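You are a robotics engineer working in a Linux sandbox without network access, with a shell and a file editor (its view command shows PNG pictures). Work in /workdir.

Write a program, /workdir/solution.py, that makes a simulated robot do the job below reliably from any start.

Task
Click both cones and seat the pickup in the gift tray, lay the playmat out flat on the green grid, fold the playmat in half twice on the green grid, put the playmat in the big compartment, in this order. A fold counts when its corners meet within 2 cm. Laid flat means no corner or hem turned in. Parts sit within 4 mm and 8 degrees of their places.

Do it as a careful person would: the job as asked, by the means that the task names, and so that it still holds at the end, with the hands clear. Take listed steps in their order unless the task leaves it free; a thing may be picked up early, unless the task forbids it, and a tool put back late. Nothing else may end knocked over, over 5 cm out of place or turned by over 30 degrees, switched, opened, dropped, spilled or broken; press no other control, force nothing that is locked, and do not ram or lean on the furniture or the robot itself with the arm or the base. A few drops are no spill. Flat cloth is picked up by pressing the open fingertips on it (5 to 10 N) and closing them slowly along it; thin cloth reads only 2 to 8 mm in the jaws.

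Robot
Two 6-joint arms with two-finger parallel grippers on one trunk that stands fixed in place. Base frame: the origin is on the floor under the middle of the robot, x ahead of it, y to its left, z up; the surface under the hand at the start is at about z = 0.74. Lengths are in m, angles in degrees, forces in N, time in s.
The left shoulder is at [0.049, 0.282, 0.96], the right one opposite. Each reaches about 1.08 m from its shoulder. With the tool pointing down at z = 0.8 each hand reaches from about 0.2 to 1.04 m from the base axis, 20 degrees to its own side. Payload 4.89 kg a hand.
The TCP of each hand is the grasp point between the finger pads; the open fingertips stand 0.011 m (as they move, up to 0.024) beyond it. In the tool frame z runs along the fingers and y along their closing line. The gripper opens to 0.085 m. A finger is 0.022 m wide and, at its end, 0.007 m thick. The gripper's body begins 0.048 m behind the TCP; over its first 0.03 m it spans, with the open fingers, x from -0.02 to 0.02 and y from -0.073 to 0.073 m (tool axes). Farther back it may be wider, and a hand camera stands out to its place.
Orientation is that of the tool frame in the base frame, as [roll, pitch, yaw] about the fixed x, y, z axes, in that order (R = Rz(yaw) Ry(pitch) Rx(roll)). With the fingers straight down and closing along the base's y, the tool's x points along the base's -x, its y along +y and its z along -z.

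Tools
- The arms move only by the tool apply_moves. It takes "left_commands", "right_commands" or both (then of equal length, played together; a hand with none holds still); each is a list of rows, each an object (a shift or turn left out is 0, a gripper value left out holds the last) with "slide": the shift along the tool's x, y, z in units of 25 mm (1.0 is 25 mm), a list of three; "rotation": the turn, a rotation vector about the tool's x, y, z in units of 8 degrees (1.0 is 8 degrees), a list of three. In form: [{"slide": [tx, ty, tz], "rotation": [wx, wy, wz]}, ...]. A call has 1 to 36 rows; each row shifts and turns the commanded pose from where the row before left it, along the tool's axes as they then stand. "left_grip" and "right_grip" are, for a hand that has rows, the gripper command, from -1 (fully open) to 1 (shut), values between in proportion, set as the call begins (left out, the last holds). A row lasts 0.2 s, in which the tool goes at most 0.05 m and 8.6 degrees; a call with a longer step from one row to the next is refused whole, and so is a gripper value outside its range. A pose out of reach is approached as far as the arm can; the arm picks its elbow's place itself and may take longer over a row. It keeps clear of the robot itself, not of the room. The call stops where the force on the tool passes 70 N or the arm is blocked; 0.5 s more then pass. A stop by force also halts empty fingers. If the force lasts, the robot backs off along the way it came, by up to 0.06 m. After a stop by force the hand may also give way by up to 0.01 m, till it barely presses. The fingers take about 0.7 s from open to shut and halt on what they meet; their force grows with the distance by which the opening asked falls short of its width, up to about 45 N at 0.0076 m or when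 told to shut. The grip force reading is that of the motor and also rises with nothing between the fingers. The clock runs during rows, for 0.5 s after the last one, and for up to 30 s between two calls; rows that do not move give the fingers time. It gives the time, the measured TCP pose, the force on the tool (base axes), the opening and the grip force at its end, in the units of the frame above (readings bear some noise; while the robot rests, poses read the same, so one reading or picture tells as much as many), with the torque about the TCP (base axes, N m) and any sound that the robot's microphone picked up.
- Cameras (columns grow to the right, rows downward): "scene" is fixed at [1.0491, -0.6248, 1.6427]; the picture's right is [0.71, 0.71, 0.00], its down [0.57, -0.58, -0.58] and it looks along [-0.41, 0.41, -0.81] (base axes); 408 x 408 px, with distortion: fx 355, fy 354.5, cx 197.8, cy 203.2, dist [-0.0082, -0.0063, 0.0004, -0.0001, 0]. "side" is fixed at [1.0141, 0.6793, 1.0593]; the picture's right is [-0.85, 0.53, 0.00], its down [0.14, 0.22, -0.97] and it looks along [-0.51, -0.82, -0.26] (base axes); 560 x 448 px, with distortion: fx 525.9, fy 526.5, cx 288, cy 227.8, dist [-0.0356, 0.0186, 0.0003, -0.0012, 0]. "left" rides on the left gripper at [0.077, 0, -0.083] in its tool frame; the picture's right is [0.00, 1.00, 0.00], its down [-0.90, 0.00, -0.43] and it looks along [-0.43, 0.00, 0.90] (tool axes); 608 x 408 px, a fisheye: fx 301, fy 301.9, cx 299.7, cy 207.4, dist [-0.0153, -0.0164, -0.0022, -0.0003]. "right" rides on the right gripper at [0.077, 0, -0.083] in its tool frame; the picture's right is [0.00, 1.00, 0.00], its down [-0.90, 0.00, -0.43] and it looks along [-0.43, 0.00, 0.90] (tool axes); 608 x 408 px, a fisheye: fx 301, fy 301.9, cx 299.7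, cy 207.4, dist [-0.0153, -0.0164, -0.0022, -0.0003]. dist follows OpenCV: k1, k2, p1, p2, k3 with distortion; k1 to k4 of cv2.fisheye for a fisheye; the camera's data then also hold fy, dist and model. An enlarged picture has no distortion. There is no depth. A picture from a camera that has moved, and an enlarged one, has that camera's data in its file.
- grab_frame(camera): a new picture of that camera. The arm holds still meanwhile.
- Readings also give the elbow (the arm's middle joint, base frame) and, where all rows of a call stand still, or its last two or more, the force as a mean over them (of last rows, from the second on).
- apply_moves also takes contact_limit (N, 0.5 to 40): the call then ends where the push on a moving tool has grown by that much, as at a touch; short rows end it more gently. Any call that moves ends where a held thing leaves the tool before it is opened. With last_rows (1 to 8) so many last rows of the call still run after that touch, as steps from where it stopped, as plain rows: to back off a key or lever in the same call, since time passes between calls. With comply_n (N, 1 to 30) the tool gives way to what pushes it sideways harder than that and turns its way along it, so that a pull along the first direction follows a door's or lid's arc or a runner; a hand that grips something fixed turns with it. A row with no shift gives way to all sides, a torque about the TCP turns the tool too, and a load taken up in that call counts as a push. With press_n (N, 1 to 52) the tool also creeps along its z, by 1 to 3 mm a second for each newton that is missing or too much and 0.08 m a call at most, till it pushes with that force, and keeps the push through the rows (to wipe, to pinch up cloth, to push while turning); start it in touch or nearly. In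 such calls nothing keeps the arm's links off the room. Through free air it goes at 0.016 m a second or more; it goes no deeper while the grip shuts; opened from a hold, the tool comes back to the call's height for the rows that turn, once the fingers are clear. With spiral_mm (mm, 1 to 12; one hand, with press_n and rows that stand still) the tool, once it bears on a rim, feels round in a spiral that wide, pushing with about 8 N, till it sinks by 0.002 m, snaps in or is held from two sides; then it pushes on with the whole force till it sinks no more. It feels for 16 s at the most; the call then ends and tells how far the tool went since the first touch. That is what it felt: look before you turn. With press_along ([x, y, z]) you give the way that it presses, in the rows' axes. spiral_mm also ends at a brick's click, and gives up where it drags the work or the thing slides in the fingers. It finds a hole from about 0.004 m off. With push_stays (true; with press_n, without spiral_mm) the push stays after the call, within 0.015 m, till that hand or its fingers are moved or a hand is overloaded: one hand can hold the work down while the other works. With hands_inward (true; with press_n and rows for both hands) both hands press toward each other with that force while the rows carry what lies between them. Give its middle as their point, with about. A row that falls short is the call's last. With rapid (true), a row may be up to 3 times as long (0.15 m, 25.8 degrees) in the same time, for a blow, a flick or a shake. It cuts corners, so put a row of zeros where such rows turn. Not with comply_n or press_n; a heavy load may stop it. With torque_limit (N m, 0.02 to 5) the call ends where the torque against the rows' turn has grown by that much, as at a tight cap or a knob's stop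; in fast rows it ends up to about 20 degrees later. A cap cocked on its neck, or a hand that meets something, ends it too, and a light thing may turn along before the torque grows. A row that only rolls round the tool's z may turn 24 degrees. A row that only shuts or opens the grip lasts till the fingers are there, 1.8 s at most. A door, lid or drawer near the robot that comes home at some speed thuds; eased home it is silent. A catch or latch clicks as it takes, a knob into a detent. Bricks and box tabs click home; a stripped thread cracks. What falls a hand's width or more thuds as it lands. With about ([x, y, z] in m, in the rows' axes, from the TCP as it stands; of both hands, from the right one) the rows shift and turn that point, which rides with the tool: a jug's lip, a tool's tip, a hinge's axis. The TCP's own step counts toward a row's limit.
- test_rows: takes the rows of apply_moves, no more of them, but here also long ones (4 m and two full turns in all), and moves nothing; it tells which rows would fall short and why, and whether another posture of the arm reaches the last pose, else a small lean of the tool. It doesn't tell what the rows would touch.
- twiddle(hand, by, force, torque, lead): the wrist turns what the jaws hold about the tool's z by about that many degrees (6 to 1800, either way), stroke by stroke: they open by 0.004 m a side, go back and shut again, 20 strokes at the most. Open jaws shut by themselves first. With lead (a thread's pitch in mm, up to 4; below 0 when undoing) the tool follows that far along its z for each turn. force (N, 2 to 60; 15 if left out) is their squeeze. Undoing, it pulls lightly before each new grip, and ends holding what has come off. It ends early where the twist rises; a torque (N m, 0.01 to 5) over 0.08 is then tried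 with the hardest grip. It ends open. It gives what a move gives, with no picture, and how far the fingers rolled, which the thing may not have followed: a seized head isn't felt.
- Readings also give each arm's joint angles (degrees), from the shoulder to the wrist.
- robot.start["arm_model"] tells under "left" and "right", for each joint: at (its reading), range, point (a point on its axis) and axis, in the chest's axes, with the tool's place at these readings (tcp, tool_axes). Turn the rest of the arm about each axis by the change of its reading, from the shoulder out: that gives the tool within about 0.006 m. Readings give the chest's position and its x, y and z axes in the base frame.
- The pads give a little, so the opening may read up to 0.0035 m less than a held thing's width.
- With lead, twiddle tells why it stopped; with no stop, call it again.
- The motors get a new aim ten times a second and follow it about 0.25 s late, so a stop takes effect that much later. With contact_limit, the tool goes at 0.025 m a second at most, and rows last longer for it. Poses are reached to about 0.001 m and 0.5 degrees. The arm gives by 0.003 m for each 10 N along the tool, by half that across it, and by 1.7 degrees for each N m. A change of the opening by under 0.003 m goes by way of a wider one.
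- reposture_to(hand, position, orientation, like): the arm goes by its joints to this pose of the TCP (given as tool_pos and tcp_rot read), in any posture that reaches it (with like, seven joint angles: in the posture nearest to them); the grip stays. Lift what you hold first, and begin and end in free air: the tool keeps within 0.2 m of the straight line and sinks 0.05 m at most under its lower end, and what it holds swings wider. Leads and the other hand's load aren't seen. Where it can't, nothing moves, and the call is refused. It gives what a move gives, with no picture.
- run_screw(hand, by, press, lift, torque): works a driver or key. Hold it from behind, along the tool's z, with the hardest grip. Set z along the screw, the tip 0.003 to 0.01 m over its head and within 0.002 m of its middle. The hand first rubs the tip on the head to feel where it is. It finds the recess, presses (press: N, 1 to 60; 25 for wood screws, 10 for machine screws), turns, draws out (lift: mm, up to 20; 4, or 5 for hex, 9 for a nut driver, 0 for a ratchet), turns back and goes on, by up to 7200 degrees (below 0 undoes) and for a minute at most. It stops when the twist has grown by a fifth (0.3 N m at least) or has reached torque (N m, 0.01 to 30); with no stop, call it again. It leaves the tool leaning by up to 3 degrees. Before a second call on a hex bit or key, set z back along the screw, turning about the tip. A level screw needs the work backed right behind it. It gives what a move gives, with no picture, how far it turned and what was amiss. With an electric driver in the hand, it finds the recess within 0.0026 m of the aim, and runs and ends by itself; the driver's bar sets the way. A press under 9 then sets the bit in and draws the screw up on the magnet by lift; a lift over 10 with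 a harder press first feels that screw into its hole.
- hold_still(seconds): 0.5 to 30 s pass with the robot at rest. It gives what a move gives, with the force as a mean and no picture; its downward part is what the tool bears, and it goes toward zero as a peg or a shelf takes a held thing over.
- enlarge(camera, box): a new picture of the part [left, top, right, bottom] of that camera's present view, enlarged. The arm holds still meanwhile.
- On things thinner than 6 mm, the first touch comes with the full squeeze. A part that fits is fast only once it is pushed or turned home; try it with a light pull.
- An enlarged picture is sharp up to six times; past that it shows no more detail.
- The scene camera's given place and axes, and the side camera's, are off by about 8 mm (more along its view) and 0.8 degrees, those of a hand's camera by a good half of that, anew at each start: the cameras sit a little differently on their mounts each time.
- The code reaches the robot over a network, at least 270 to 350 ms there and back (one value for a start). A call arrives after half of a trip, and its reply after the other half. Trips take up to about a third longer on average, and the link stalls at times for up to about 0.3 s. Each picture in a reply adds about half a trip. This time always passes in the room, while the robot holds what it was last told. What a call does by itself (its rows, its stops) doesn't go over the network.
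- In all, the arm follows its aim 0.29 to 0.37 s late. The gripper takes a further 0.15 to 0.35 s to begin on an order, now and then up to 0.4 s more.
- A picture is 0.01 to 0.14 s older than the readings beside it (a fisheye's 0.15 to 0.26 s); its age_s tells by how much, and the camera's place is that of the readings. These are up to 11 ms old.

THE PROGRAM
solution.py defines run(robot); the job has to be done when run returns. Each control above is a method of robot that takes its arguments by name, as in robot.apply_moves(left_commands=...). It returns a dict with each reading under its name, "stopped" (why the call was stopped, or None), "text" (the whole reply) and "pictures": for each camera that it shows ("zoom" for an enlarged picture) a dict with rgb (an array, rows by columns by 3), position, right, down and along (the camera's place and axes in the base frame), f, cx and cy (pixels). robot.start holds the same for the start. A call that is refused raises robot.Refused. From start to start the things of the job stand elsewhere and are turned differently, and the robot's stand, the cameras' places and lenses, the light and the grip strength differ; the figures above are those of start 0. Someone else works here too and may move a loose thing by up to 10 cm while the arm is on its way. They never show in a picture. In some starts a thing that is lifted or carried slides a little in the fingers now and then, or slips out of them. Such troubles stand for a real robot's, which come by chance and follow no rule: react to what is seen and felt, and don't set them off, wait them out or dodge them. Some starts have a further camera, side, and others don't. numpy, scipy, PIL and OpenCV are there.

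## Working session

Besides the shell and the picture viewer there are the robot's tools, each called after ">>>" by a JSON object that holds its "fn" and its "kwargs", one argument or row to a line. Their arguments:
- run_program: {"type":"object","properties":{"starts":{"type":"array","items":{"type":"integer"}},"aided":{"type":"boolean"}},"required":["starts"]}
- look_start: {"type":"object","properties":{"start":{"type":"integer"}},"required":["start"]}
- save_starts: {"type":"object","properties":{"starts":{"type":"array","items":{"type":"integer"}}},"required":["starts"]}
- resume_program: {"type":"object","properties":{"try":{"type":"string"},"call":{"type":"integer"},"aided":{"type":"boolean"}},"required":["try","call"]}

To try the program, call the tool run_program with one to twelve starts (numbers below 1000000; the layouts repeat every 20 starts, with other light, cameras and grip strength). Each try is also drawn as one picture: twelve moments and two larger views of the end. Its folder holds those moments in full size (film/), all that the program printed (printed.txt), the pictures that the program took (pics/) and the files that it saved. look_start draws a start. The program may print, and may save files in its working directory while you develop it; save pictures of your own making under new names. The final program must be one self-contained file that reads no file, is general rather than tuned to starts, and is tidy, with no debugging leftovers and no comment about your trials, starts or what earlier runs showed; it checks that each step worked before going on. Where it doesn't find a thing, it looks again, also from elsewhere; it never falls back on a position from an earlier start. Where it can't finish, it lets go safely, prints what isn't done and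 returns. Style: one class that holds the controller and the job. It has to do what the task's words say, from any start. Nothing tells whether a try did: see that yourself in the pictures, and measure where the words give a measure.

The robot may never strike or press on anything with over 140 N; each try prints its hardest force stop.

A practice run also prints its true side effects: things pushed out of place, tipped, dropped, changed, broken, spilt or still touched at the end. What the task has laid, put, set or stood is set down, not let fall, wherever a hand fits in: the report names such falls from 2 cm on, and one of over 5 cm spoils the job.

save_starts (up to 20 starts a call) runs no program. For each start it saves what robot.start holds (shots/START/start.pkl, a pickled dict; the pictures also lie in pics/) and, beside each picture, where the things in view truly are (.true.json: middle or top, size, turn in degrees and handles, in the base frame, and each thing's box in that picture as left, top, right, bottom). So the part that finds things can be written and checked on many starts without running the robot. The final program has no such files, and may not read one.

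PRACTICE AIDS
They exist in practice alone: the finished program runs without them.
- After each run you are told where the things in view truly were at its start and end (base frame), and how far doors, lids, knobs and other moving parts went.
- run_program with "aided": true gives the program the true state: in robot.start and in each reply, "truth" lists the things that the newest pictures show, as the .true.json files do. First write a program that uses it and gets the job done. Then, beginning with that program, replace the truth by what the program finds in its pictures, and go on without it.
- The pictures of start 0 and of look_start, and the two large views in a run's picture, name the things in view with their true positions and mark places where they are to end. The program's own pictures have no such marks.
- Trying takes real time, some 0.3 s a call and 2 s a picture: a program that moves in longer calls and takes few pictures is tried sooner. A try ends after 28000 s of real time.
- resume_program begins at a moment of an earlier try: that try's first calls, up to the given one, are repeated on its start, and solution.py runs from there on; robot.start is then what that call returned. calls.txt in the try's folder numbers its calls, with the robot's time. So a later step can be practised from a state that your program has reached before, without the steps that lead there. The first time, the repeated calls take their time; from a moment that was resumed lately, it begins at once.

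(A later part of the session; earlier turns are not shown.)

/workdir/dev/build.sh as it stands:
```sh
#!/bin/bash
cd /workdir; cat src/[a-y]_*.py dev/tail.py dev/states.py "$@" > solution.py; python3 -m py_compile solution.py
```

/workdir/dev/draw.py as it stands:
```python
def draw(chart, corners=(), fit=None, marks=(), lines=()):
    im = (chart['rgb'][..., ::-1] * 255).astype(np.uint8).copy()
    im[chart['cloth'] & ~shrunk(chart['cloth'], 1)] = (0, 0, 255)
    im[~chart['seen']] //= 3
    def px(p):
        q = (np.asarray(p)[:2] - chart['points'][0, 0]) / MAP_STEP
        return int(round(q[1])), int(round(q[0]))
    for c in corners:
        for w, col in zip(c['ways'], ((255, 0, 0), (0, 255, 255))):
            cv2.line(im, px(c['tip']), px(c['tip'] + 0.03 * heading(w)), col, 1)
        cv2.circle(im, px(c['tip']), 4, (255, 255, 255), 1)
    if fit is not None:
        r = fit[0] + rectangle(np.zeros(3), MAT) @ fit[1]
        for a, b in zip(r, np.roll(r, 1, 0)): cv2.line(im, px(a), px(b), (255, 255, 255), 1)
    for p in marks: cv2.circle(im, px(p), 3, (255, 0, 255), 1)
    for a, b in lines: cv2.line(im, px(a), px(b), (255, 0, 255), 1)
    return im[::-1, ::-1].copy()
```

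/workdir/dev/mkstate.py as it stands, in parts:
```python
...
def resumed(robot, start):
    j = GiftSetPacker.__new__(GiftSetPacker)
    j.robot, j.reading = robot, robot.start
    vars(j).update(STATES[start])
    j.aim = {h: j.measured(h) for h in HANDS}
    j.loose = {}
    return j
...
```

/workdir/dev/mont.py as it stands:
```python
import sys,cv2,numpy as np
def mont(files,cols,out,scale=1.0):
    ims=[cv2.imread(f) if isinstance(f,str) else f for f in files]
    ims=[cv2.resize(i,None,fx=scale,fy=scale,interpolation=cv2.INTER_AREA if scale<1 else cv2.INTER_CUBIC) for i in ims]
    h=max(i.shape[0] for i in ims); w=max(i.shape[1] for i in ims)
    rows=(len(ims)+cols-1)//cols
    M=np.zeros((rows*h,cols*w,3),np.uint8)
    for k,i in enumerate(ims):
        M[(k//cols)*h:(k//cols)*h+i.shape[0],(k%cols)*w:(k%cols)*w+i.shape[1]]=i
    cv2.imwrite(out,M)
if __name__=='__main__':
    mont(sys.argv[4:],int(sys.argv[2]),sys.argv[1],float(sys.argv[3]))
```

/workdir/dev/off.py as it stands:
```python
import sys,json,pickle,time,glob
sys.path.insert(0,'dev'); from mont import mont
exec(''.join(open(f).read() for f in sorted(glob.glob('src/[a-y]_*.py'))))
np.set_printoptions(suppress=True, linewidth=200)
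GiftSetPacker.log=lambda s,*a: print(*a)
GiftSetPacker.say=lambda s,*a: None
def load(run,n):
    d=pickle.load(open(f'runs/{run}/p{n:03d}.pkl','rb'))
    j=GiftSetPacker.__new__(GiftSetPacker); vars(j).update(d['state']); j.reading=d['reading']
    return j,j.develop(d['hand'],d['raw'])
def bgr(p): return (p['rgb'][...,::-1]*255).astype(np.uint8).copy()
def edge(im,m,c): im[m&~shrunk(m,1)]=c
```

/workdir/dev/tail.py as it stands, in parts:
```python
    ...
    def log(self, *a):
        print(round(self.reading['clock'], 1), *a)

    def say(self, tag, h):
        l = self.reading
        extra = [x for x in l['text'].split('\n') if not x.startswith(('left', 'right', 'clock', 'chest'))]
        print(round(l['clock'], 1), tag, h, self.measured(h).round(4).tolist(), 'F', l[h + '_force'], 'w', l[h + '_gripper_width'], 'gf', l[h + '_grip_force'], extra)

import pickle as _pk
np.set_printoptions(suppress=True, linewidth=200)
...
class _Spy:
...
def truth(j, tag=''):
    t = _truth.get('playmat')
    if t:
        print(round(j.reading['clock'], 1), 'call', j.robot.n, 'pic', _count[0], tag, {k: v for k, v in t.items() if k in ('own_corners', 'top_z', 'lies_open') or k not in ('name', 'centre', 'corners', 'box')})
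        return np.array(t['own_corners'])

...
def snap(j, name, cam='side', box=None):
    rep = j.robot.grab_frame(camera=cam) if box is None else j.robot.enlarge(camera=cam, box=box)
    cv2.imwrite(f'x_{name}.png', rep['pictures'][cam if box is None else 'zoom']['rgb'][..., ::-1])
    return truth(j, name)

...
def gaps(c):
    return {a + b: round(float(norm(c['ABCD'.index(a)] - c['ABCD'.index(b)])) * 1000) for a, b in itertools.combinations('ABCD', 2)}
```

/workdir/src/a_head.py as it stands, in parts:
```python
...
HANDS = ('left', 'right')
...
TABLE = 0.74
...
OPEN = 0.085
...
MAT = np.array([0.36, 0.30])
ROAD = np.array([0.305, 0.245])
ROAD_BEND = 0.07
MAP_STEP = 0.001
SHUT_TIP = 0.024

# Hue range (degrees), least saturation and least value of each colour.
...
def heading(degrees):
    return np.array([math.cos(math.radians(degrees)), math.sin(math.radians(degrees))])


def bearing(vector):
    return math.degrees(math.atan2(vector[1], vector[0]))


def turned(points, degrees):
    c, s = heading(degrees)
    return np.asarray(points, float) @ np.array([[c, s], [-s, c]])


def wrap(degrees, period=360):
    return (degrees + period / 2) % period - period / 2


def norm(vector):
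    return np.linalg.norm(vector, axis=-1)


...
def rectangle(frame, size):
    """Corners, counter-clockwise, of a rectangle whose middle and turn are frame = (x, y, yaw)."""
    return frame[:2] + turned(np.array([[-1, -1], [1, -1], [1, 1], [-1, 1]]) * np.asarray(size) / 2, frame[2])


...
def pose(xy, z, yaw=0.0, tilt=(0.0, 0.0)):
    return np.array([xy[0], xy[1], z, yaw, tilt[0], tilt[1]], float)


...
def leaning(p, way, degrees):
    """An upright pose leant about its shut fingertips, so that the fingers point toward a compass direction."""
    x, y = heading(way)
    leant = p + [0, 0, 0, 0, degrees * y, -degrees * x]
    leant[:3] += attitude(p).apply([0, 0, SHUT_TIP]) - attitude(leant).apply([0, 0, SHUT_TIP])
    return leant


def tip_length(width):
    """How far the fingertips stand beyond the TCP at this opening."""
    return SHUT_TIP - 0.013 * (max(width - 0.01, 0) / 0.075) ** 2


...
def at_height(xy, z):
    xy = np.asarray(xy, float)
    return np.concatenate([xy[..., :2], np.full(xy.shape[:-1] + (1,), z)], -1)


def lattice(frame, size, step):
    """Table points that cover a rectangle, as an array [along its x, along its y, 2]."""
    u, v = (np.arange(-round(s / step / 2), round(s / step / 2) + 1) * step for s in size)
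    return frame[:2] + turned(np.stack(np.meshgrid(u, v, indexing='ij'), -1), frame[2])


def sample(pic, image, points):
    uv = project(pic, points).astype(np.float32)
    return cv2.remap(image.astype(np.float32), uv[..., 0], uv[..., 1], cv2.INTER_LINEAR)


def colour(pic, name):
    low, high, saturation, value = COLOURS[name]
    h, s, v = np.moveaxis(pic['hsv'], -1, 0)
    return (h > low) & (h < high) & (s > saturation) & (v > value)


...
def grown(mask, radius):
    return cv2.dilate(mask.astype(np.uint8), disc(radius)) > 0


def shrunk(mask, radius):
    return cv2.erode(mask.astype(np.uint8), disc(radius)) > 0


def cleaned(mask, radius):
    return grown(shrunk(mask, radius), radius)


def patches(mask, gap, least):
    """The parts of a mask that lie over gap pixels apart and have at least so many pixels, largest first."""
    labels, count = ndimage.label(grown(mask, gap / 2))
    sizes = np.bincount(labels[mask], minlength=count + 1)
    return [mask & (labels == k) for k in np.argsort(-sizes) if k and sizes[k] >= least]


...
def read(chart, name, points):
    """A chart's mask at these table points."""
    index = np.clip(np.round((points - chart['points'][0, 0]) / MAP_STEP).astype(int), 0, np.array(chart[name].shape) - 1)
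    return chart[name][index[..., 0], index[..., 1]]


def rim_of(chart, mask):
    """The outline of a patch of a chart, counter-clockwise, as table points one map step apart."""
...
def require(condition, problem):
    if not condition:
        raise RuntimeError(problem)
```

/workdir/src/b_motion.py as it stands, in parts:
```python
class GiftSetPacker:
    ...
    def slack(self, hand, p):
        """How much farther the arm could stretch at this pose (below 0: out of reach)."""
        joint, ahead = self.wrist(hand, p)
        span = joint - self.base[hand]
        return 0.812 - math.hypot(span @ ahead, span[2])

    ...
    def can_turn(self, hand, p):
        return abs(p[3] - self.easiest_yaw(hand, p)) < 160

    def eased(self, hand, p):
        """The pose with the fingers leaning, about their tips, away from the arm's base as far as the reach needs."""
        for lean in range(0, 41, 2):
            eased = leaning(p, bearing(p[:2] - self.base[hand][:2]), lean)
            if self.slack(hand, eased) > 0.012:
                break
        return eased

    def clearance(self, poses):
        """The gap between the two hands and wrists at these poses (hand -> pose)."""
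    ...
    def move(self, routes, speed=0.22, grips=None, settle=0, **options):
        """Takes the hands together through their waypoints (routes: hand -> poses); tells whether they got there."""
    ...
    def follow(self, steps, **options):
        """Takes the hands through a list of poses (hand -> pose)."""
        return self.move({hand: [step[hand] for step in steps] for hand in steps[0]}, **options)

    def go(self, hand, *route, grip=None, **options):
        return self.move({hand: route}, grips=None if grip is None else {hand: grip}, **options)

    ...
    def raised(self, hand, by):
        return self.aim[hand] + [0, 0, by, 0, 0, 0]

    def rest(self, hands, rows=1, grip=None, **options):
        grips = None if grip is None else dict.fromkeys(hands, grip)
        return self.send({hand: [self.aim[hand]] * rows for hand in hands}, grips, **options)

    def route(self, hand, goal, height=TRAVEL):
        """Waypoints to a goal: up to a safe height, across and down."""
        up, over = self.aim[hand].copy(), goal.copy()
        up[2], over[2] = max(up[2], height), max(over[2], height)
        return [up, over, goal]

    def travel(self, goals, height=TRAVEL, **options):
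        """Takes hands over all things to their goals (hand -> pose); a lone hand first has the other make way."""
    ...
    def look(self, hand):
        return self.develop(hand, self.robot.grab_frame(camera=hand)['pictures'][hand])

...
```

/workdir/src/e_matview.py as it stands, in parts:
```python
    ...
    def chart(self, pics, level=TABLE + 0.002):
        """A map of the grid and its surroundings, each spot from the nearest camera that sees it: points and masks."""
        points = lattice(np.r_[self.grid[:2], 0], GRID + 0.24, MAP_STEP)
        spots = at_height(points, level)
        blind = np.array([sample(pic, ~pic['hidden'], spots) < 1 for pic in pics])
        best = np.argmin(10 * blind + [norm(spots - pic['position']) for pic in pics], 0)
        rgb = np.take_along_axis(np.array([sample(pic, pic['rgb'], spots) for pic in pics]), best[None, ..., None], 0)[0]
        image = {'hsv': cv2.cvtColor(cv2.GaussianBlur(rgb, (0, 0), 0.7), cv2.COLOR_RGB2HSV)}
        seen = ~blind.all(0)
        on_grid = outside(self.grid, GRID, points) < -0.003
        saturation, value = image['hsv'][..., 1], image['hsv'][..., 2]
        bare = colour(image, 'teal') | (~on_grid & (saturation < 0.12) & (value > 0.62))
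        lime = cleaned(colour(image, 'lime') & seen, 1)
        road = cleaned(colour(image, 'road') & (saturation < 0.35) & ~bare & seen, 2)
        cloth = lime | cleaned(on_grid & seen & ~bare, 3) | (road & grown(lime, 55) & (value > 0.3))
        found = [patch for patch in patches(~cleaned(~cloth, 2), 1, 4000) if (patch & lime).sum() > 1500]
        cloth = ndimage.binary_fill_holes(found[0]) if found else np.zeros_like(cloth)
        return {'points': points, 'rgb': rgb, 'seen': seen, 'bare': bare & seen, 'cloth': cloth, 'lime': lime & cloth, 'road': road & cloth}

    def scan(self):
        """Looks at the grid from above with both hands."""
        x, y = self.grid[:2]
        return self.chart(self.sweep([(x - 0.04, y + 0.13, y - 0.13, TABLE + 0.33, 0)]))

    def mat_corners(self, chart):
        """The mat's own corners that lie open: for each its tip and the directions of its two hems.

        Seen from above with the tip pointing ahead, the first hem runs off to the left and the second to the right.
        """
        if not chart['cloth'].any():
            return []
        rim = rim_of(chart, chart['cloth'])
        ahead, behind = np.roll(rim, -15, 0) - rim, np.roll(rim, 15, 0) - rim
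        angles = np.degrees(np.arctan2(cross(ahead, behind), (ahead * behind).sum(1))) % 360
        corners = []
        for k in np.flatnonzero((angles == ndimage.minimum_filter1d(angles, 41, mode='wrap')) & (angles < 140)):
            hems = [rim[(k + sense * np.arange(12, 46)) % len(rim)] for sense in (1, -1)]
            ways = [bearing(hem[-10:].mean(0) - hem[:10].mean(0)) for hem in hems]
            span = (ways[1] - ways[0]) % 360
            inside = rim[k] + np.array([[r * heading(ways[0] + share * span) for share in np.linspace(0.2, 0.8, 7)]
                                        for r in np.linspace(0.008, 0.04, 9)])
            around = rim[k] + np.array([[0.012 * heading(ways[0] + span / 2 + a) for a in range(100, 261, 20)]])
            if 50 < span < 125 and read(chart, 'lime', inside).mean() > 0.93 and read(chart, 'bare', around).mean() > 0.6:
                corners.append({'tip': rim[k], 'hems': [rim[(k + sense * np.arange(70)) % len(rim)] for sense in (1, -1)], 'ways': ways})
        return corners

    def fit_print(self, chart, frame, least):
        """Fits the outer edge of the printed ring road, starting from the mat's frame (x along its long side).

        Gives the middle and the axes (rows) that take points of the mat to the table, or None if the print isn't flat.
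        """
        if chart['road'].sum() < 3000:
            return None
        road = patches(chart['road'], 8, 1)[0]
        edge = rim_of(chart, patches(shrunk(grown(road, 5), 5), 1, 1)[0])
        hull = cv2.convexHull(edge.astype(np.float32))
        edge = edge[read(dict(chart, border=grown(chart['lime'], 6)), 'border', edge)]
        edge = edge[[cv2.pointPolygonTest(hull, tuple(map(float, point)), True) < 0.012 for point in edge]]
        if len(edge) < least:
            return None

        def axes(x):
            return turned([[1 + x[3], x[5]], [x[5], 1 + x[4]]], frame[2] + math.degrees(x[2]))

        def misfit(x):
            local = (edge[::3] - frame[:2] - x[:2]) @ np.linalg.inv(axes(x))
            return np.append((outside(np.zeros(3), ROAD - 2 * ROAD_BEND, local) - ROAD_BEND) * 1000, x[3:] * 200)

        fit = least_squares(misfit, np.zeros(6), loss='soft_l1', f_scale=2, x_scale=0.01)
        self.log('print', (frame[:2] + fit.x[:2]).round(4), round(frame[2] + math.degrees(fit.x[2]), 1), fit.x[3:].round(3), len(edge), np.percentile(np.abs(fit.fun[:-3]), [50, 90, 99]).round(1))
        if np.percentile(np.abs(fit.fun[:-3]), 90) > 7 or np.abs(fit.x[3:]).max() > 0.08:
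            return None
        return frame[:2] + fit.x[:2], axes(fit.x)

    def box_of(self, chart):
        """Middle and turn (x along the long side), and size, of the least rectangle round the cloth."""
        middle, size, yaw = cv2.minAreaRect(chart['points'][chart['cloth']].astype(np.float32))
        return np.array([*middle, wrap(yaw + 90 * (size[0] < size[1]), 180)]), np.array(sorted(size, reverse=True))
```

View /workdir/view/m.png

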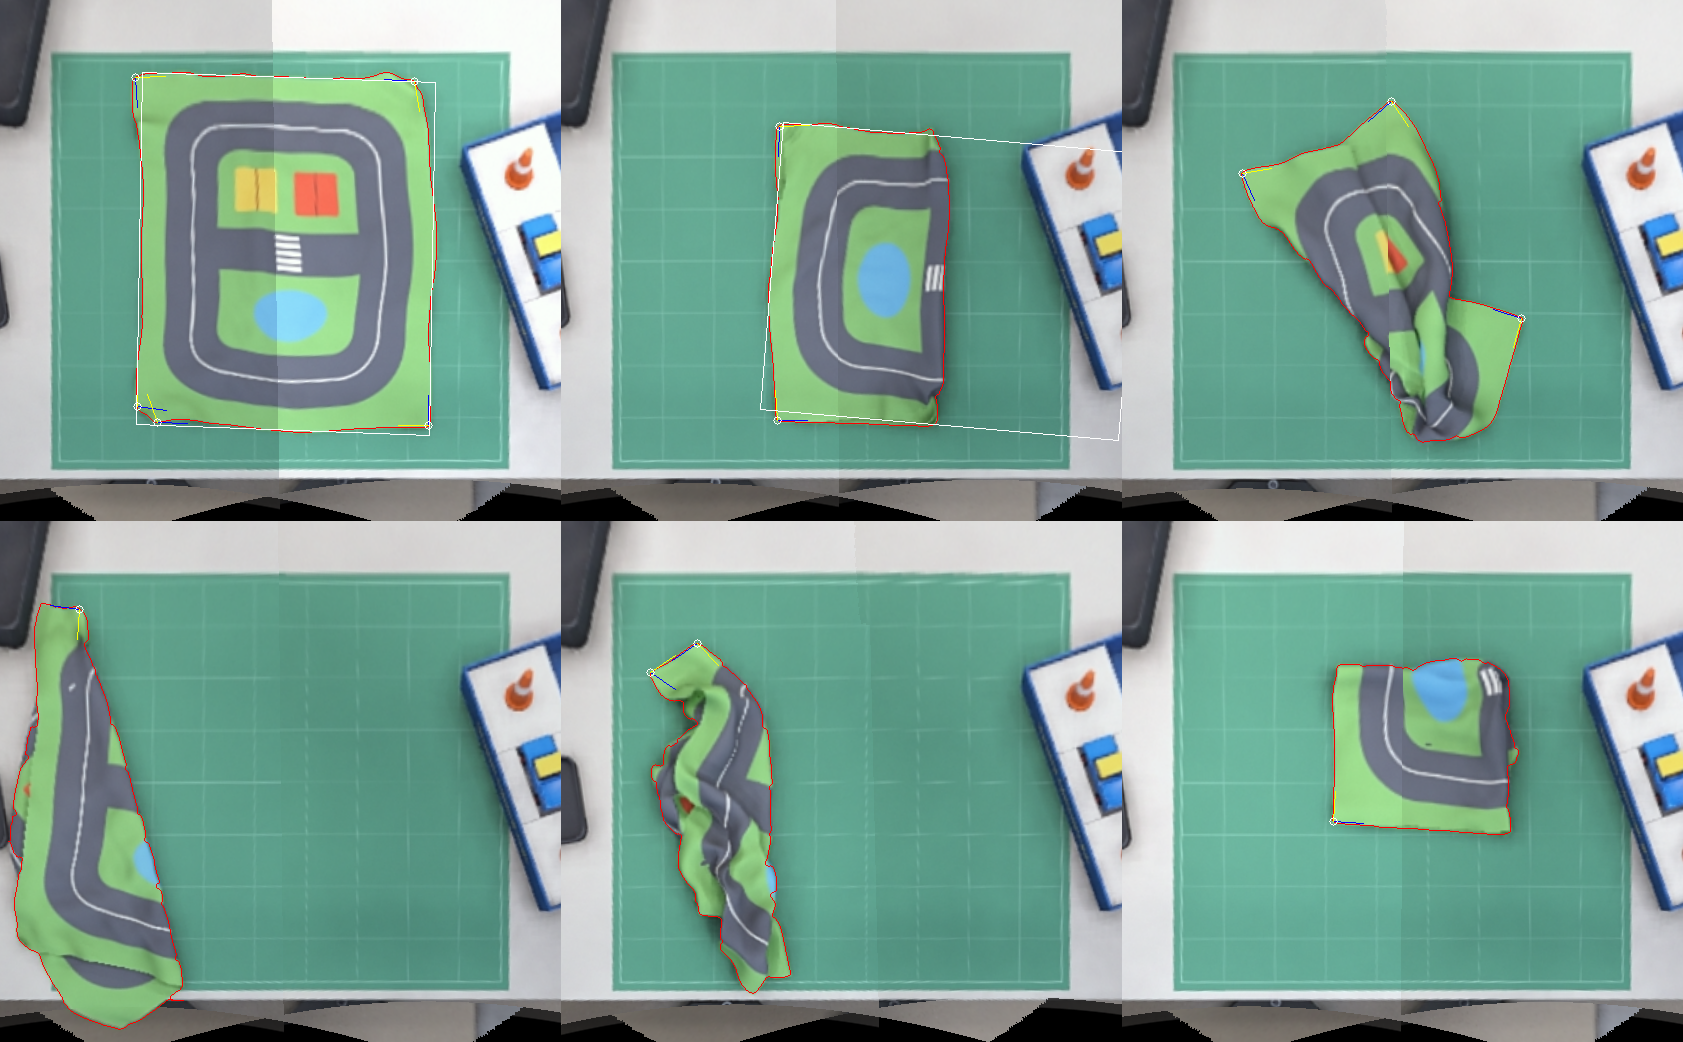

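```bash
cd /workdir; python3 - <<'EOF'
s=open('src/e_matview.py').read()
a=s.index("    def fit_print("); b=s.index("    def box_of(")
s=s[:a]+s[b:]
s=s.replace("""corners.append({'tip': rim[k], 'hems': [rim[(k + sense * np.arange(70)) % len(rim)] for sense in (1, -1)], 'ways': ways})""",
"""corners.append({'tip': rim[k], 'index': k, 'ways': ways})""")
s=s.replace("""        \"\"\"The mat's own corners that lie open: for each its tip and the directions of its two hems.

        Seen from above with the tip pointing ahead, the first hem runs off to the left and the second to the right.
        \"\"\"
        if not chart['cloth'].any():
            return []
        rim = rim_of(chart, chart['cloth'])
""","""        \"\"\"The mat's corners that lie open, in the order of the rim: tip, index on the rim, and the hems' directions on and back.\"\"\"
        rim = chart['rim']
""")
s=s.replace("""        return {'points': points, 'rgb': rgb, 'seen': seen, 'bare': bare & seen, 'cloth': cloth, 'lime': lime & cloth, 'road': road & cloth}
""","""        chart = {'points': points, 'rgb': rgb, 'seen': seen, 'bare': bare & seen, 'cloth': cloth, 'lime': lime & cloth, 'road': road & cloth}
        if not found:
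            return None
        chart['rim'] = rim_of(chart, cloth)
        chart['border'] = ndimage.distance_transform_edt(~(cloth & ~grown(lime, 3) & shrunk(cloth, 3))) * MAP_STEP - 0.003
        return chart
""")
s+='''    def chord(self, chart, point, way):
        """Middle and length of the cloth along a line, as the mean of a band 1 cm wide."""
        along = np.arange(-0.25, 0.25, MAP_STEP)
        lines = point + np.linspace(-0.005, 0.005, 5)[:, None, None] * heading(way + 90) + along[:, None] * heading(way)
        ends = np.mean([along[np.flatnonzero(line)[[0, -1]]] if line.any() else (0, 0) for line in read(chart, 'cloth', lines)], 0)
        return point + ends.mean() * heading(way), ends[1] - ends[0]

    def tips(self, chart, frame, size):
        """The rim's points that stand out farthest toward the corners of a rectangle."""
        ways = rectangle(np.r_[0, 0, frame[2]], (1, 1))
        return chart['rim'][(chart['rim'] @ ways.T).argmax(0)]

    def flatness(self, chart):
        """For a mat that lies open as a whole: its frame, and how wide its green border shows at the corners and at the least."""
        frame, size = self.box_of(chart)
        area = chart['cloth'].sum() * MAP_STEP ** 2 / MAT.prod()
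        tips = self.tips(chart, frame, size)
        widths = read(chart, 'border', tips), read(chart, 'border', chart['rim']).min()
        self.log('flatness', frame.round(3), size.round(3), round(area, 3), widths[0].round(3), round(widths[1], 3))
        if np.abs(size - MAT).max() > 0.03 or area < 0.9:
            return None
        return frame, tips, *widths

'''
open('src/e_matview.py','w').write(s)
s=open('src/a_head.py').read()
s=s.replace("""ROAD = np.array([0.305, 0.245])
ROAD_BEND = 0.07
""","")
open('src/a_head.py','w').write(s)
EOF
cat > src/f_mat.py <<'EOF'
    # ---------------------------------------------------- handling the playmat

    def pinch(self, goals, opening, force):
        """Presses the open fingertips on the cloth at these poses (hand -> pose) and shuts them; tells whether all hold it."""
        above = {hand: pose(p, TABLE + tip_length(opening) + 0.014, p[3]) for hand, p in goals.items()}
        self.move({hand: self.route(hand, p, TABLE + 0.09) for hand, p in above.items()}, grips=dict.fromkeys(goals, opening), speed=0.18, settle=2)
        if self.reading['stopped'] or any(norm(self.aim[hand][:3] - p[:3]) > 0.012 for hand, p in above.items()):
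            return False
        self.move({hand: [p - [0, 0, 0.013, 0, 0, 0]] for hand, p in above.items()}, speed=0.05, press_n=force, settle=2)
        for hand in goals: self.say('pressed', hand)
        self.rest(goals, grip=0, press_n=force)
        for hand in goals: self.say('shut', hand)
        return self.holds(goals)

    def holds(self, hands):
        return all(self.width(hand) > 0.0008 for hand in hands)

    def release(self, hands, opening=0.04):
        self.rest(hands, grip=opening)
        self.move({hand: [self.raised(hand, 0.07)] for hand in hands}, speed=0.15)

    def carrying(self, grips, middle, way, half, height):
        """Poses for hands that hold cloth on a line across a direction, with the fingertips at this height over the table.

        grips gives for each hand its side of the middle (1 is to the left) and its yaw from that direction.
        """
        return {hand: self.eased(hand, pose(middle + side * half * heading(way + 90), TABLE + SHUT_TIP + height, way + yaw))
                for hand, (side, yaw) in grips.items()}

    def laying(self, grips, end, way, half, length, drag):
        """Poses along which cloth that hangs by this length lands hem first and is drawn out flat, the hands ending at end."""
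        return [self.carrying(grips, end - share * (length + drag) * heading(way), way, half, 0.008 + share * length)
                for share in (1.12, 0.75, 0.4, 0)]

    def swinging(self, grips, start, end, ways, half, height):
        """Poses that take hanging cloth from one place and direction to another."""
        count = 2 + int(abs(ways[1] - ways[0]) / 20)
        return [self.carrying(grips, middle, way, half, height) for middle, way in zip(np.linspace(start, end, count), np.linspace(*ways, count))]

    def grip_choices(self, yaw):
        """All ways for two hands to share a line, with their jaws at this yaw from the direction across it, or half a turn on."""
        for side, left, right in itertools.product((1, -1), *[(0, -180, 180, -360, 360)] * 2):
            yield {'left': (side, yaw + left), 'right': (-side, yaw + right)}

    def turnable(self, grips, stops, half):
        """A quick test that the wrists can take a line of two hands through stops (middle, direction)."""
        return all(self.can_turn(hand, pose(middle + side * half * heading(way + 90), 0, way + yaw))
                   for middle, way in stops for hand, (side, yaw) in grips.items())

    def spot_heap(self, pics):
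        """Middle and turn of the heaped mat, and its size."""
        step = 0.003
        points = lattice(np.array([0.75, 0, 0]), (0.9, 1.6), step)
        spots = at_height(points, TABLE + 0.022)
        for pic in sorted(pics, key=lambda pic: -pic['position'][1]):
            lime = cleaned(sample(pic, colour(pic, 'lime') & (pic['hsv'][..., 1] > 0.25), spots) > 0.5, 1)
            for patch in patches(lime, 16, 500)[:1]:
                if not (sample(pic, ~pic['hidden'], spots) < 1)[grown(patch, 2)].any():
                    middle, size, yaw = cv2.minAreaRect(points[patch].astype(np.float32))
                    return np.array([*middle, wrap(yaw, 90)]), np.array(size)
        return None

    def fetch_mat(self):
        """Takes the heaped mat by a fold on the side that faces the grid, and draws it onto the grid."""
        x, y = self.grid[:2]
        near = np.array([x + 0.2, y + 0.3])
        hand = 'left'
        for _ in range(2):
            view = pose(near - [0.03, 0], TABLE + 0.22)
            while self.slack(hand, view) < 0.01:
                view[:2] += 0.02 * (self.base[hand][:2] - view[:2])
            self.travel({hand: view}, settle=1, grips={hand: OPEN})
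            frame, size = self.spot_heap([self.look(hand)])
            self.log('heap', frame.round(3), size.round(3))
            near = frame[:2]
        at = frame[:2] + turned((0, -0.066), frame[2])
        goal = self.eased(hand, pose(at, TABLE + 0.045, frame[2] + 90))
        self.travel({hand: self.eased(hand, pose(at, TABLE + 0.09, frame[2] + 90))}, TABLE + 0.09, grips={hand: 0.05}, settle=1)
        self.go(hand, goal, speed=0.1)
        self.say('heap', hand)
        self.rest([hand], grip=0.001)
        self.say('heap', hand)
        self.tow(hand, frame[2] - 90)

    def tow(self, hand, way):
        """Draws the mat that one hand holds over the grid toward the robot, so that its far end trails out open."""
        x, y = self.grid[:2]
        y = np.clip(0, y - 0.04, y + 0.04)
        at, yaw = self.aim[hand][:2], self.aim[hand][3]
        turn = wrap(180 - way)
        stops = [(at, 0.08, 0), (at + 0.08 * heading(way), 0.17, 0), ((x + 0.14, y + 0.07), 0.18, 0.3), ((x + 0.04, y + 0.01), 0.18, 0.65),
                 ((x - 0.07, y), 0.15, 0.95), ((x - 0.16, y), 0.07, 1), ((x - 0.175, y), 0.02, 1)]
        self.go(hand, *[self.eased(hand, pose(xy, TABLE + SHUT_TIP + height, yaw + share * turn)) for xy, height, share in stops], speed=0.15)
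        self.say('towed', hand)
        self.release([hand], 0.06)

    def hem_hold(self, chart, corner, sense):
        """Where to pinch a hem beside a corner, and the direction along which the jaws close there."""
        hem = chart['rim'][(corner['index'] + sense * np.arange(HEM_HOLD - 20, HEM_HOLD + 21)) % len(chart['rim'])]
        way = bearing(sense * (hem[-8:].mean(0) - hem[:8].mean(0)))
        return hem.mean(0) + 0.009 * heading(way + 90), way

    def bed(self, way):
        """Where the middle of the open mat is to lie when it is laid in this direction."""
        return self.grid[:2] + ((0, -0.02) if way % 180 == 0 else (-0.03, -0.02))

    def plan_spread(self, chart):
        """The best way to take the mat by a hem between two open corners and lay it out; None if there is none."""
        corners, rim, plans = self.mat_corners(chart), chart['rim'], []
        for first, second in zip(corners, corners[1:] + corners[:1]):
            between = rim[(first['index'] + np.arange((second['index'] - first['index']) % len(rim))) % len(rim)]
            if not 0.12 < len(between) * MAP_STEP < 0.40 or (read(chart, 'border', between) > 0.01).mean() < 0.7:
                continue
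            holds = {-1: self.hem_hold(chart, first, 1), 1: self.hem_hold(chart, second, -1)}
            way = bearing(holds[1][0] - holds[-1][0]) - 90
            plans += [(abs(turn) + 40 * (abs(wrap(way + turn)) > 45), holds, way, way + turn)
                      for turn in wrap(np.array([0, 90, -90, 180]) - way) if abs(turn) < 125]
        for _, holds, way, final in sorted(plans, key=lambda plan: plan[0]):
            middle, half = (holds[1][0] + holds[-1][0]) / 2, 0.072
            end = self.bed(round(final)) + (MAT[0] / 2 - 0.012) * heading(final)
            for grips in self.grip_choices(0):
                goals = {hand: pose(holds[side][0], TABLE + SHUT_TIP, way + yaw + wrap(holds[side][1] - 90 - way)) for hand, (side, yaw) in grips.items()}
                if not self.turnable(grips, [(middle, way), (end, final)], 0.1) or min(self.margin([{hand: p}]) for hand, p in goals.items()) < 0:
                    continue
                lay = self.laying(grips, end, final, 0.1, MAT[0] - 0.02, 0.05 if round(final) % 360 else 0.06)
                start = (lay[0]['left'][:2] + lay[0]['right'][:2]) / 2
                lift = [self.carrying(grips, middle, way, half, 0.08), self.carrying(grips, middle - 0.06 * heading(way), way, half, 0.24)]
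                lift += self.swinging(grips, middle - 0.1 * heading(way), start, (way, final), half, 0.385)[1:]
                leant = leaning(goals['left'], bearing(goals['right'][:2] - goals['left'][:2]), 35) + [0, 0, 0.012, 0, 0, 0]
                together = self.clearance(goals) > 0.005
                if self.margin(lift + lay + ([] if together else [{'left': leant, 'right': goals['right']}])) > 0:
                    return {'goals': goals, 'leant': None if together else leant, 'grips': grips, 'lift': lift, 'start': start, 'end': end, 'way': final}
        return None

    def spread(self, plan):
        """Takes the mat by a hem with both hands, lets it hang, draws the hem taut and lays the mat out."""
        goals, grips, way = plan['goals'], plan['grips'], plan['way']
        if plan['leant'] is None:
            held = self.pinch(goals, 0.04, 7)
        else:
            held = self.pinch({'left': goals['left']}, 0.04, 7) and self.go('left', self.raised('left', 0.01), plan['leant'], speed=0.08)
            held = held and self.pinch({'right': goals['right']}, 0.04, 7)
        if not held:
            self.release(HANDS)
            return
        self.follow(plan['lift'], speed=0.18, settle=2)
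        self.follow([self.carrying(grips, plan['start'], way, 0.135, 0.385)], contact_limit=3)
        half = norm(self.aim['left'][:2] - self.aim['right'][:2]) / 2 - 0.002
        for hand in HANDS: self.say('stretched %.3f' % half, hand)
        self.peek('hang')
        length = MAT[0] if half < 0.113 else MAT[1]
        end = plan['end'] - (MAT[0] - length) / 2 * heading(way)
        self.follow(self.laying(grips, end, way, half, length - 0.02, 0.05 if round(way) % 360 else 0.06), speed=0.15)
        self.peek('laid')
        self.unpinch(grips, way, 0.04)

    def unpinch(self, grips, way, opening):
        """Opens the fingers while they rest on the cloth and moves the hands apart, which smooths the pleats out."""
        self.move({hand: [self.raised(hand, -0.006)] for hand in HANDS}, speed=0.04, press_n=2, settle=1)
        self.rest(HANDS, grip=opening, press_n=2)
        self.peek('opened')
        self.move({hand: [self.aim[hand] + np.r_[side * 0.45 * opening * heading(way + 90), 0, 0, 0, 0]] for hand, (side, _) in grips.items()},
                  speed=0.04, press_n=2)
        for hand in HANDS: self.say('smoothed', hand)
        self.move({hand: [self.raised(hand, 0.07)] for hand in HANDS}, speed=0.15)

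    def fold_line(self, chart, way, insets):
        """The two points, to the left and right of a direction and so far inside the rim, that halve the cloth along it."""
        middle, width = self.chord(chart, chart['points'][chart['cloth']].mean(0), way + 90)
        points = {}
        for side, inset in insets.items():
            across = side * heading(way + 90)
            halving, _ = self.chord(chart, middle + (width / 2 - 0.03) * across, way)
            centre, span = self.chord(chart, halving, way + 90)
            points[side] = centre + (span / 2 - inset) * across
        return points

    def plan_fold(self, points, length, finals):
        """A way to lift the cloth by two points of its middle line and lay it down doubled.

        finals lists the choices, best first, of the direction to lay it in and the place where the hands end.
        """
        middle, half = (points[1] + points[-1]) / 2, norm(points[1] - points[-1]) / 2
        across = bearing(points[1] - points[-1]) - 90
        for final, end in finals:
            for flip in (1, -1):
                way = final - wrap(final - across - (0 if flip == 1 else 180))
                if abs(final - way) > 115:
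                    continue
                options = []
                for grips in self.grip_choices(90):
                    if self.turnable(grips, [(middle, way), (end, final)], half):
                        lay = self.laying(grips, end, final, half, length, 0.035)
                        start = (lay[0]['left'][:2] + lay[0]['right'][:2]) / 2
                        steps = [self.carrying(grips, middle, way, half, 0)] + self.swinging(grips, middle, start, (way, final), half, 0.008 + 1.12 * length) + lay[1:]
                        options.append((min(self.margin(steps), 0.01), -max(norm(p[4:]) for step in steps for p in step.values()), len(options), grips, steps))
                for margin, _, _, grips, steps in sorted(options, reverse=True):
                    if margin > 0 and not any(p[4:].any() for p in steps[0].values()):
                        return steps
        return None

    def fold(self, chart, first):
        """Folds the cloth across its long side."""
        x, y = self.grid[:2]
        if first:
            finals = [(way, np.array([x - 0.045, y + shift]) + 0.085 * heading(way)) for shift in (-0.02, 0.04, -0.08) for way in (-90, 90)]
        else:
            finals = [(way, np.array([x - 0.03, y + shift]) + 0.07 * heading(way)) for shift in (-0.02, 0.04, -0.08) for way in (0, 180)]
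        length, insets = (MAT[0] / 2 - 0.02, {1: 0.015, -1: 0.015}) if first else (MAT[1] / 2 - 0.02, {1: 0.017, -1: 0.017})
        points = self.fold_line(chart, self.box_of(chart)[0][2], insets)
        steps = self.plan_fold(points, length, finals)
        require(steps, 'the playmat lies out of reach for folding')
        self.travel({hand: self.eased(hand, p + [0, 0, 0.17, 0, 0, 0]) for hand, p in steps[0].items()}, settle=2, grips=dict.fromkeys(HANDS, 0.045))
        close = self.chart([self.look(hand) for hand in HANDS], TABLE + (0.002 if first else 0.005))
        again = self.fold_line(close, self.box_of(chart)[0][2], insets)
        self.log('fold line', points, again)
        self.note('line', close, marks=again.values())
        steps = self.plan_fold(again, length, finals)
        held = self.pinch(steps[0], 0.045 if first else 0.05, 7 if first else 10)
        require(held, 'no hold')
        self.follow(steps[1:2], speed=0.12)
        self.peek('hang')
        self.follow(steps[2:], speed=0.11)
        self.peek('laid')
        self.release(HANDS)

EOF
python3 - <<'EOF'
s=open('/workdir/src/a_head.py').read()
s=s.replace("MAP_STEP = 0.001\n","MAP_STEP = 0.001\nHEM_HOLD = 35\n")
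open('/workdir/src/a_head.py','w').write(s)
s=open('/workdir/dev/tail.py').read()
s=s.replace("""import pickle as _pk""","""    def peek(self, tag):
        _peeks[0] += 1
        if PEEK and 'side' in CAMS:
            c = snap(self, f'{_peeks[0]:02d}_{tag}', 'side', [110, 90, 430, 410])
        elif PEEK:
            c = snap(self, f'{_peeks[0]:02d}_{tag}', 'scene', [80, 70, 330, 320])
        else:
            return
        if c is not None: print('     gaps', gaps(c))

    def note(self, tag, chart, corners=(), marks=()):
        _peeks[0] += 1
        c = truth(self, tag)
        if c is not None: print('     gaps', gaps(c))
        if chart is None: return
        im = draw(chart, corners, None, marks)
        if c is not None:
            for k, p in enumerate(c):
                q = (p[:2] - chart['points'][0, 0]) / MAP_STEP
                at = (int(im.shape[1] - 1 - round(q[1])), int(im.shape[0] - 1 - round(q[0])))
                cv2.circle(im, at, 2, (0, 0, 0), -1); cv2.putText(im, 'ABCD'[k], (at[0] + 5, at[1]), 0, 0.4, (0, 0, 0))
        cv2.imwrite(f'x_{_peeks[0]:02d}_{tag}.png', im[50:-50, 50:-50])

_peeks = [0]
PEEK = True
CAMS = ['side']
import pickle as _pk""",1)
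open('/workdir/dev/tail.py','w').write(s)
EOF
sed -i 's#dev/tail.py dev/states.py#dev/tail.py dev/draw.py dev/states.py#' dev/build.sh
cat > dev/t9.py <<'EOF'
exec(open('dev/off.py').read()); exec(open('dev/draw.py').read())
def ch_(run,ns):
    j,p=load(run,ns[0]); _,q=load(run,ns[1]); return j,j.chart([p,q])
j,ch=ch_('020_start0',(1,2))
t=time.time(); p=j.plan_spread(ch); print(time.time()-t); print(p)
j,ch=ch_('021_start0',(1,2)); j.flatness(ch)
x,y=j.grid[:2]
pts=j.fold_line(ch,j.box_of(ch)[0][2],{1:0.015,-1:0.015}); print(pts)
for g in [(0.55,-0.09),(0.55,0.01),(0.6,-0.14),(0.65,-0.14),(0.65,0.06),(0.7,-0.09),(0.7,0.01)]:
    x,y=g; sh=np.array(g)-j.grid[:2]
    t=time.time()
    finals = [(way, np.array([x - 0.045, y + shift]) + 0.085 * heading(way)) for shift in (-0.02, 0.04, -0.08) for way in (-90, 90)]
    st=j.plan_fold({k:v+sh for k,v in pts.items()},0.16,finals)
    print(g,round(time.time()-t,1),None if st is None else ({h:p.round(2).tolist() for h,p in st[0].items()},{h:p.round(2).tolist() for h,p in st[-1].items()},round(j.margin(st),3)))
    finals = [(way, np.array([x - 0.03, y + shift]) + 0.07 * heading(way)) for shift in (-0.02, 0.04, -0.08) for way in (0, 180)]
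    st=j.plan_fold({1:np.array([x-0.045,y+0.05]),-1:np.array([x-0.045,y-0.092])},0.13,finals)
    print('   2nd',None if st is None else ({h:p.round(2).tolist() for h,p in st[0].items()},{h:p.round(2).tolist() for h,p in st[-1].items()},round(j.margin(st),3)))
j,ch=ch_('025_start0',(1,2)); print(j.fold_line(ch,j.box_of(ch)[0][2],{1:0.017,-1:0.017}))
EOF
python3 dev/t9.py
```

```text
0.009204626083374023
{'goals': {'left': array([ 0.68779768,  0.03572224,  0.764     , 14.46313267,  0.        ,  0.        ]), 'right': array([ 0.73061907, -0.05667456,  0.764     , 41.49893843,  0.        ,  0.        ])}, 'leant': array([  0.68200931,   0.04821195,   0.77165965,  14.46313267, -31.75543146, -14.71708438]), 'grips': {'left': (1, 0), 'right': (-1, 0)}, 'lift': [{'left': array([ 0.67893323,  0.0548493 ,  0.844     , 24.8654087 ,  0.        ,  0.        ]), 'right': array([ 0.73948352, -0.07580162,  0.844     , 24.8654087 ,  0.        ,  0.        ])}, {'left': array([ 0.62449535,  0.02962001,  1.004     , 24.8654087 ,  0.        ,  0.        ]), 'right': array([ 0.68504564, -0.10103091,  1.004     , 24.8654087 ,  0.        ,  0.        ])}, {'left': array([ 0.45374298, -0.01066607,  1.149     , 12.43270435,  0.        ,  0.        ]), 'right': array([ 0.48474514, -0.1512892 ,  1.149     , 12.43270435,  0.        ,  0.        ])}, {'left': array([ 0.32000955, -0.03743029,  1.149     ,  0.        ,  0.        ,  0.        ]), 'right': array([ 0.32000955, -0.18143029,  1.149     ,  0.        ,  0.        ,  0.        ])}], 'start': array([ 0.32000955, -0.10943029]), 'end': array([ 0.76800955, -0.10943029]), 'way': np.float64(0.0)}
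flatness [ 0.608 -0.093  0.   ] [0.36  0.304] 0.949 [0.059 0.047 0.056 0.049] 0.022
{1: array([0.61387134, 0.03468425]), -1: array([ 0.60707134, -0.23031575])}
(0.55, -0.09) 0.0 ({'left': [0.56, 0.03, 0.76, -91.47, 0.0, 0.0], 'right': [0.56, -0.23, 0.76, 88.53, 0.0, 0.0]}, {'left': [0.64, -0.2, 0.77, -180.0, 0.0, 0.0], 'right': [0.37, -0.2, 0.77, 0.0, 0.0, 0.0]}, 0.077)
   2nd ({'left': [0.5, -0.04, 0.76, -90.0, 0.0, 0.0], 'right': [0.5, -0.18, 0.76, 90.0, 0.0, 0.0]}, {'left': [0.59, -0.04, 0.77, -90.0, 0.0, 0.0], 'right': [0.59, -0.18, 0.77, 90.0, 0.0, 0.0]}, np.float64(0.006))
(0.55, 0.01) 0.0 ({'left': [0.56, 0.13, 0.76, 88.53, 0.0, 0.0], 'right': [0.56, -0.13, 0.76, 88.53, 0.0, 0.0]}, {'left': [0.64, -0.1, 0.77, 0.0, 0.0, 0.0], 'right': [0.37, -0.1, 0.77, 0.0, 0.0, 0.0]}, np.float64(0.078))
   2nd ({'left': [0.5, 0.06, 0.76, -90.0, 0.0, 0.0], 'right': [0.5, -0.08, 0.76, 90.0, 0.0, 0.0]}, {'left': [0.59, 0.06, 0.77, -90.0, 0.0, 0.0], 'right': [0.59, -0.08, 0.77, 90.0, 0.0, 0.0]}, np.float64(0.006))
(0.6, -0.14) 0.0 ({'left': [0.61, -0.02, 0.76, -91.47, 0.0, 0.0], 'right': [0.61, -0.28, 0.76, 88.53, 0.0, 0.0]}, {'left': [0.69, -0.24, 0.77, -180.0, -1.45, -1.37], 'right': [0.42, -0.24, 0.77, 0.0, 0.0, 0.0]}, 0.015)
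   2nd ({'left': [0.55, -0.09, 0.76, -90.0, 0.0, 0.0], 'right': [0.55, -0.23, 0.76, 90.0, 0.0, 0.0]}, {'left': [0.64, -0.09, 0.77, -90.0, 0.0, 0.0], 'right': [0.64, -0.23, 0.77, 90.0, 0.0, 0.0]}, np.float64(0.006))
(0.65, -0.14) 0.0 ({'left': [0.66, -0.02, 0.76, -91.47, 0.0, 0.0], 'right': [0.66, -0.28, 0.76, 88.53, 0.0, 0.0]}, {'left': [0.73, -0.24, 0.77, -180.0, -7.0, -7.14], 'right': [0.47, -0.24, 0.77, 0.0, 0.0, 0.0]}, 0.017)
   2nd ({'left': [0.6, -0.09, 0.76, -90.0, 0.0, 0.0], 'right': [0.6, -0.23, 0.76, 90.0, 0.0, 0.0]}, {'left': [0.69, -0.09, 0.77, -90.0, 0.0, 0.0], 'right': [0.69, -0.23, 0.77, 90.0, 0.0, 0.0]}, np.float64(0.006))
(0.65, 0.06) 0.0 ({'left': [0.66, 0.18, 0.76, 88.53, 0.0, 0.0], 'right': [0.66, -0.08, 0.76, 88.53, 0.0, 0.0]}, {'left': [0.74, -0.05, 0.77, 0.0, 0.0, 0.0], 'right': [0.47, -0.05, 0.77, 0.0, 0.0, 0.0]}, np.float64(0.077))
   2nd ({'left': [0.6, 0.11, 0.76, -90.0, 0.0, 0.0], 'right': [0.6, -0.03, 0.76, 90.0, 0.0, 0.0]}, {'left': [0.69, 0.11, 0.77, -90.0, 0.0, 0.0], 'right': [0.69, -0.03, 0.77, 90.0, 0.0, 0.0]}, np.float64(0.006))
(0.7, -0.09) 0.0 ({'left': [0.71, 0.03, 0.76, 88.53, 0.0, 0.0], 'right': [0.71, -0.23, 0.76, 88.53, 0.0, 0.0]}, {'left': [0.78, -0.19, 0.77, 0.0, -6.46, -7.64], 'right': [0.52, -0.2, 0.77, 0.0, 0.0, 0.0]}, 0.013)
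   2nd ({'left': [0.65, -0.04, 0.76, -90.0, 0.0, 0.0], 'right': [0.65, -0.18, 0.76, 90.0, 0.0, 0.0]}, {'left': [0.74, -0.04, 0.77, -90.0, 0.0, 0.0], 'right': [0.74, -0.18, 0.77, 90.0, 0.0, 0.0]}, np.float64(0.006))
(0.7, 0.01) 0.0 ({'left': [0.71, 0.13, 0.76, 88.53, 0.0, 0.0], 'right': [0.71, -0.13, 0.76, 88.53, 0.0, 0.0]}, {'left': [0.79, -0.1, 0.77, 0.0, 0.0, 0.0], 'right': [0.52, -0.1, 0.77, 0.0, 0.0, 0.0]}, 0.029)
   2nd ({'left': [0.65, 0.06, 0.76, -90.0, 0.0, 0.0], 'right': [0.65, -0.08, 0.76, 90.0, 0.0, 0.0]}, {'left': [0.74, 0.06, 0.77, -90.0, 0.0, 0.0], 'right': [0.74, -0.08, 0.77, 90.0, 0.0, 0.0]}, np.float64(0.006))
{1: array([ 0.58760673, -0.03548116]), -1: array([ 0.58131094, -0.17474409])}
```

```bash
cd /workdir; cat > dev/e24.py <<'EOF'
def cloth(j):
    j.fetch_mat()
    for _ in range(2):
        ch = j.scan()
        j.note('scan', ch, j.mat_corners(ch))
        if j.flatness(ch): break
        plan = j.plan_spread(ch)
        if plan is None: return
        j.spread(plan)
    else:
        return
    j.fold(ch, True)
    ch = j.scan(); j.note('fold1', ch)
    j.fold(ch, False)
    ch = j.scan(); j.note('fold2', ch)

def run(robot):
    j = resumed(_Spy(robot), 0)
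    cloth(j)
EOF
dev/build.sh dev/e24.py
```

```text
(no output)
```

>>> {"fn": "resume_program", "kwargs": {
  "try": "009_start0",
  "call": 86,
  "aided": true
}}

```text
start 0: the program ran to its end; ended at 251 s after 38 calls; force stops 0; side effects: none; picture: runs/029_start0/film.png
truly, at the start (base frame, m): gift tray middle [0.636, -0.456, 0.76], turned -161.0 degrees; mini pickup middle [0.458, 0.245, 0.753], turned -110.0 degrees; traffic cone middle [0.635, -0.048, 0.76], turned 138.0 degrees; traffic cone middle [0.498, 0.142, 0.76], turned -6.0 degrees; playmat middle [0.842, 0.239, 0.76], its own corners [[0.79, 0.345, 0.745], [0.774, 0.167, 0.746], [0.895, 0.133, 0.778], [0.919, 0.321, 0.745]], 29% lying open; green grid top [0.6, -0.09, 0.74], turned 90.0 degrees; big compartment top [0.648, -0.492, 0.744], turned -161.0 degrees; toy tray middle [0.559, 0.29, 0.746], turned -81.0 degrees; mat tray middle [0.841, 0.243, 0.757], turned -101.0 degrees; red plug middle [0.545, 0.483, 0.746], turned 0.0 degrees; green plug middle [0.595, 0.508, 0.746], turned 0.0 degrees; yellow plug middle [0.445, 0.478, 0.746], turned 0.0 degrees; supply switch middle [0.74, 0.57, 0.815], turned to -12.0 degrees (shut -12.0, open 12.0); black plug middle [0.495, 0.525, 0.746], turned 0.0 degrees
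truly, at the end (base frame, m): gift tray middle [0.635, -0.456, 0.76], turned -160.0 degrees; mini pickup middle [0.599, -0.348, 0.775], turned -161.0 degrees; traffic cone middle [0.523, -0.375, 0.79], turned 138.0 degrees; traffic cone middle [0.67, -0.322, 0.79], turned -8.0 degrees; playmat middle [0.607, -0.131, 0.743], its own corners [[0.75, -0.044, 0.741], [0.416, -0.017, 0.742], [0.462, -0.278, 0.741], [0.78, -0.208, 0.741]], 91% lying open; green grid top [0.6, -0.09, 0.74], turned 90.0 degrees; big compartment top [0.648, -0.492, 0.744], turned -160.0 degrees; toy tray middle [0.559, 0.29, 0.746], turned -81.0 degrees
truly, parts that move: supply switch turns from -12 (shut) to 12 (open) degrees: -12 at the start, -12 to -12 on the way, -12 at the end
[]
206.2 pressed right [0.7032, -0.0061, 0.7641, 30.9991, 0.0861, -0.5316] F [0.9, -1.3, 7.7] w 0.0408 gf 1.3 []
212.2 shut right [0.7029, -0.0062, 0.7663, 30.9, 0.2568, -0.429] F [1.4, -0.2, 6.2] w 0.0029 gf 8.3 []
219.6 stretched 0.082 left [0.321, -0.0261, 1.146, 0.2, -0.1, -0.0003] F [0.4, -2.2, 0.0] w 0.0006 gf 43.5 ["stopped in row 1 (left hand): the force on the tool changed by as much as was asked; the commanded pose now lies on the row's line, as far along as the tool got"]
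219.6 stretched 0.082 right [0.3181, -0.1944, 1.1491, 0.0002, -0.2, 0.1] F [-1.2, 2.5, -0.1] w 0.003 gf 7.4 ["stopped in row 1 (left hand): the force on the tool changed by as much as was asked; the commanded pose now lies on the row's line, as far along as the tool got"]
219.6 call 23 pic 4 02_hang {'top_z': 1.138, 'own_corners': [[0.334, -0.01, 1.06], [0.298, -0.01, 0.785], [0.313, -0.256, 0.836], [0.325, -0.198, 1.103]], 'lies_open': 0.15}
     gaps {'AB': 277, 'AC': 333, 'AD': 193, 'BC': 252, 'BD': 370, 'CD': 273}
225.5 call 25 pic 4 03_laid {'top_z': 0.766, 'own_corners': [[0.737, -0.055, 0.741], [0.411, -0.01, 0.743], [0.466, -0.273, 0.741], [0.769, -0.183, 0.741]], 'lies_open': 0.85}
     gaps {'AB': 329, 'AC': 348, 'AD': 132, 'BC': 269, 'BD': 398, 'CD': 316}
229.2 call 28 pic 4 04_opened {'top_z': 0.767, 'own_corners': [[0.741, -0.053, 0.741], [0.414, -0.008, 0.743], [0.466, -0.274, 0.741], [0.769, -0.194, 0.741]], 'lies_open': 0.88}
     gaps {'AB': 330, 'AC': 353, 'AD': 144, 'BC': 271, 'BD': 401, 'CD': 313}
231.3 smoothed left [0.7651, -0.0094, 0.7624, 0.2003, 0.3003, -0.099] F [-0.8, -0.4, 1.6] w 0.0401 gf 1.3 []
231.3 smoothed right [0.7688, -0.2054, 0.7641, -0.0, 0.0, -0.1] F [0.3, 0.5, 1.8] w 0.0403 gf 0.4 []
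236.1 call 33 pic 6 scan {'top_z': 0.764, 'own_corners': [[0.746, -0.05, 0.741], [0.414, -0.008, 0.743], [0.463, -0.276, 0.741], [0.776, -0.208, 0.741]], 'lies_open': 0.9}
     gaps {'AB': 335, 'AC': 362, 'AD': 161, 'BC': 272, 'BD': 414, 'CD': 320}
236.1 flatness [ 0.607 -0.13   6.082] [0.357 0.291] 0.872 [0.049 0.041 0.021 0.058] -0.0
243.8 pressed left [0.4308, -0.0424, 0.7638, 10.4003, 0.1706, -0.3754] F [1.9, 1.7, 13.1] w 0.0411 gf 1.9 []
243.8 pressed right [0.4655, -0.2431, 0.764, 13.6997, -0.0261, -0.3151] F [0.0, 1.0, 8.4] w 0.0404 gf 0.6 []
247.5 shut left [0.4307, -0.0426, 0.7653, 10.0988, -0.0741, -0.7242] F [-0.7, 0.8, 10.0] w 0.0 gf 36.6 []
247.5 shut right [0.4647, -0.2428, 0.7658, 13.6998, -0.1706, -0.1445] F [0.8, 0.2, 1.3] w 0.002 gf 44.6 []
```

```bash
cd /workdir; python3 dev/mont.py view/m.png 4 0.7 runs/029_start0/x_*.png
```

```text
(no output)
```

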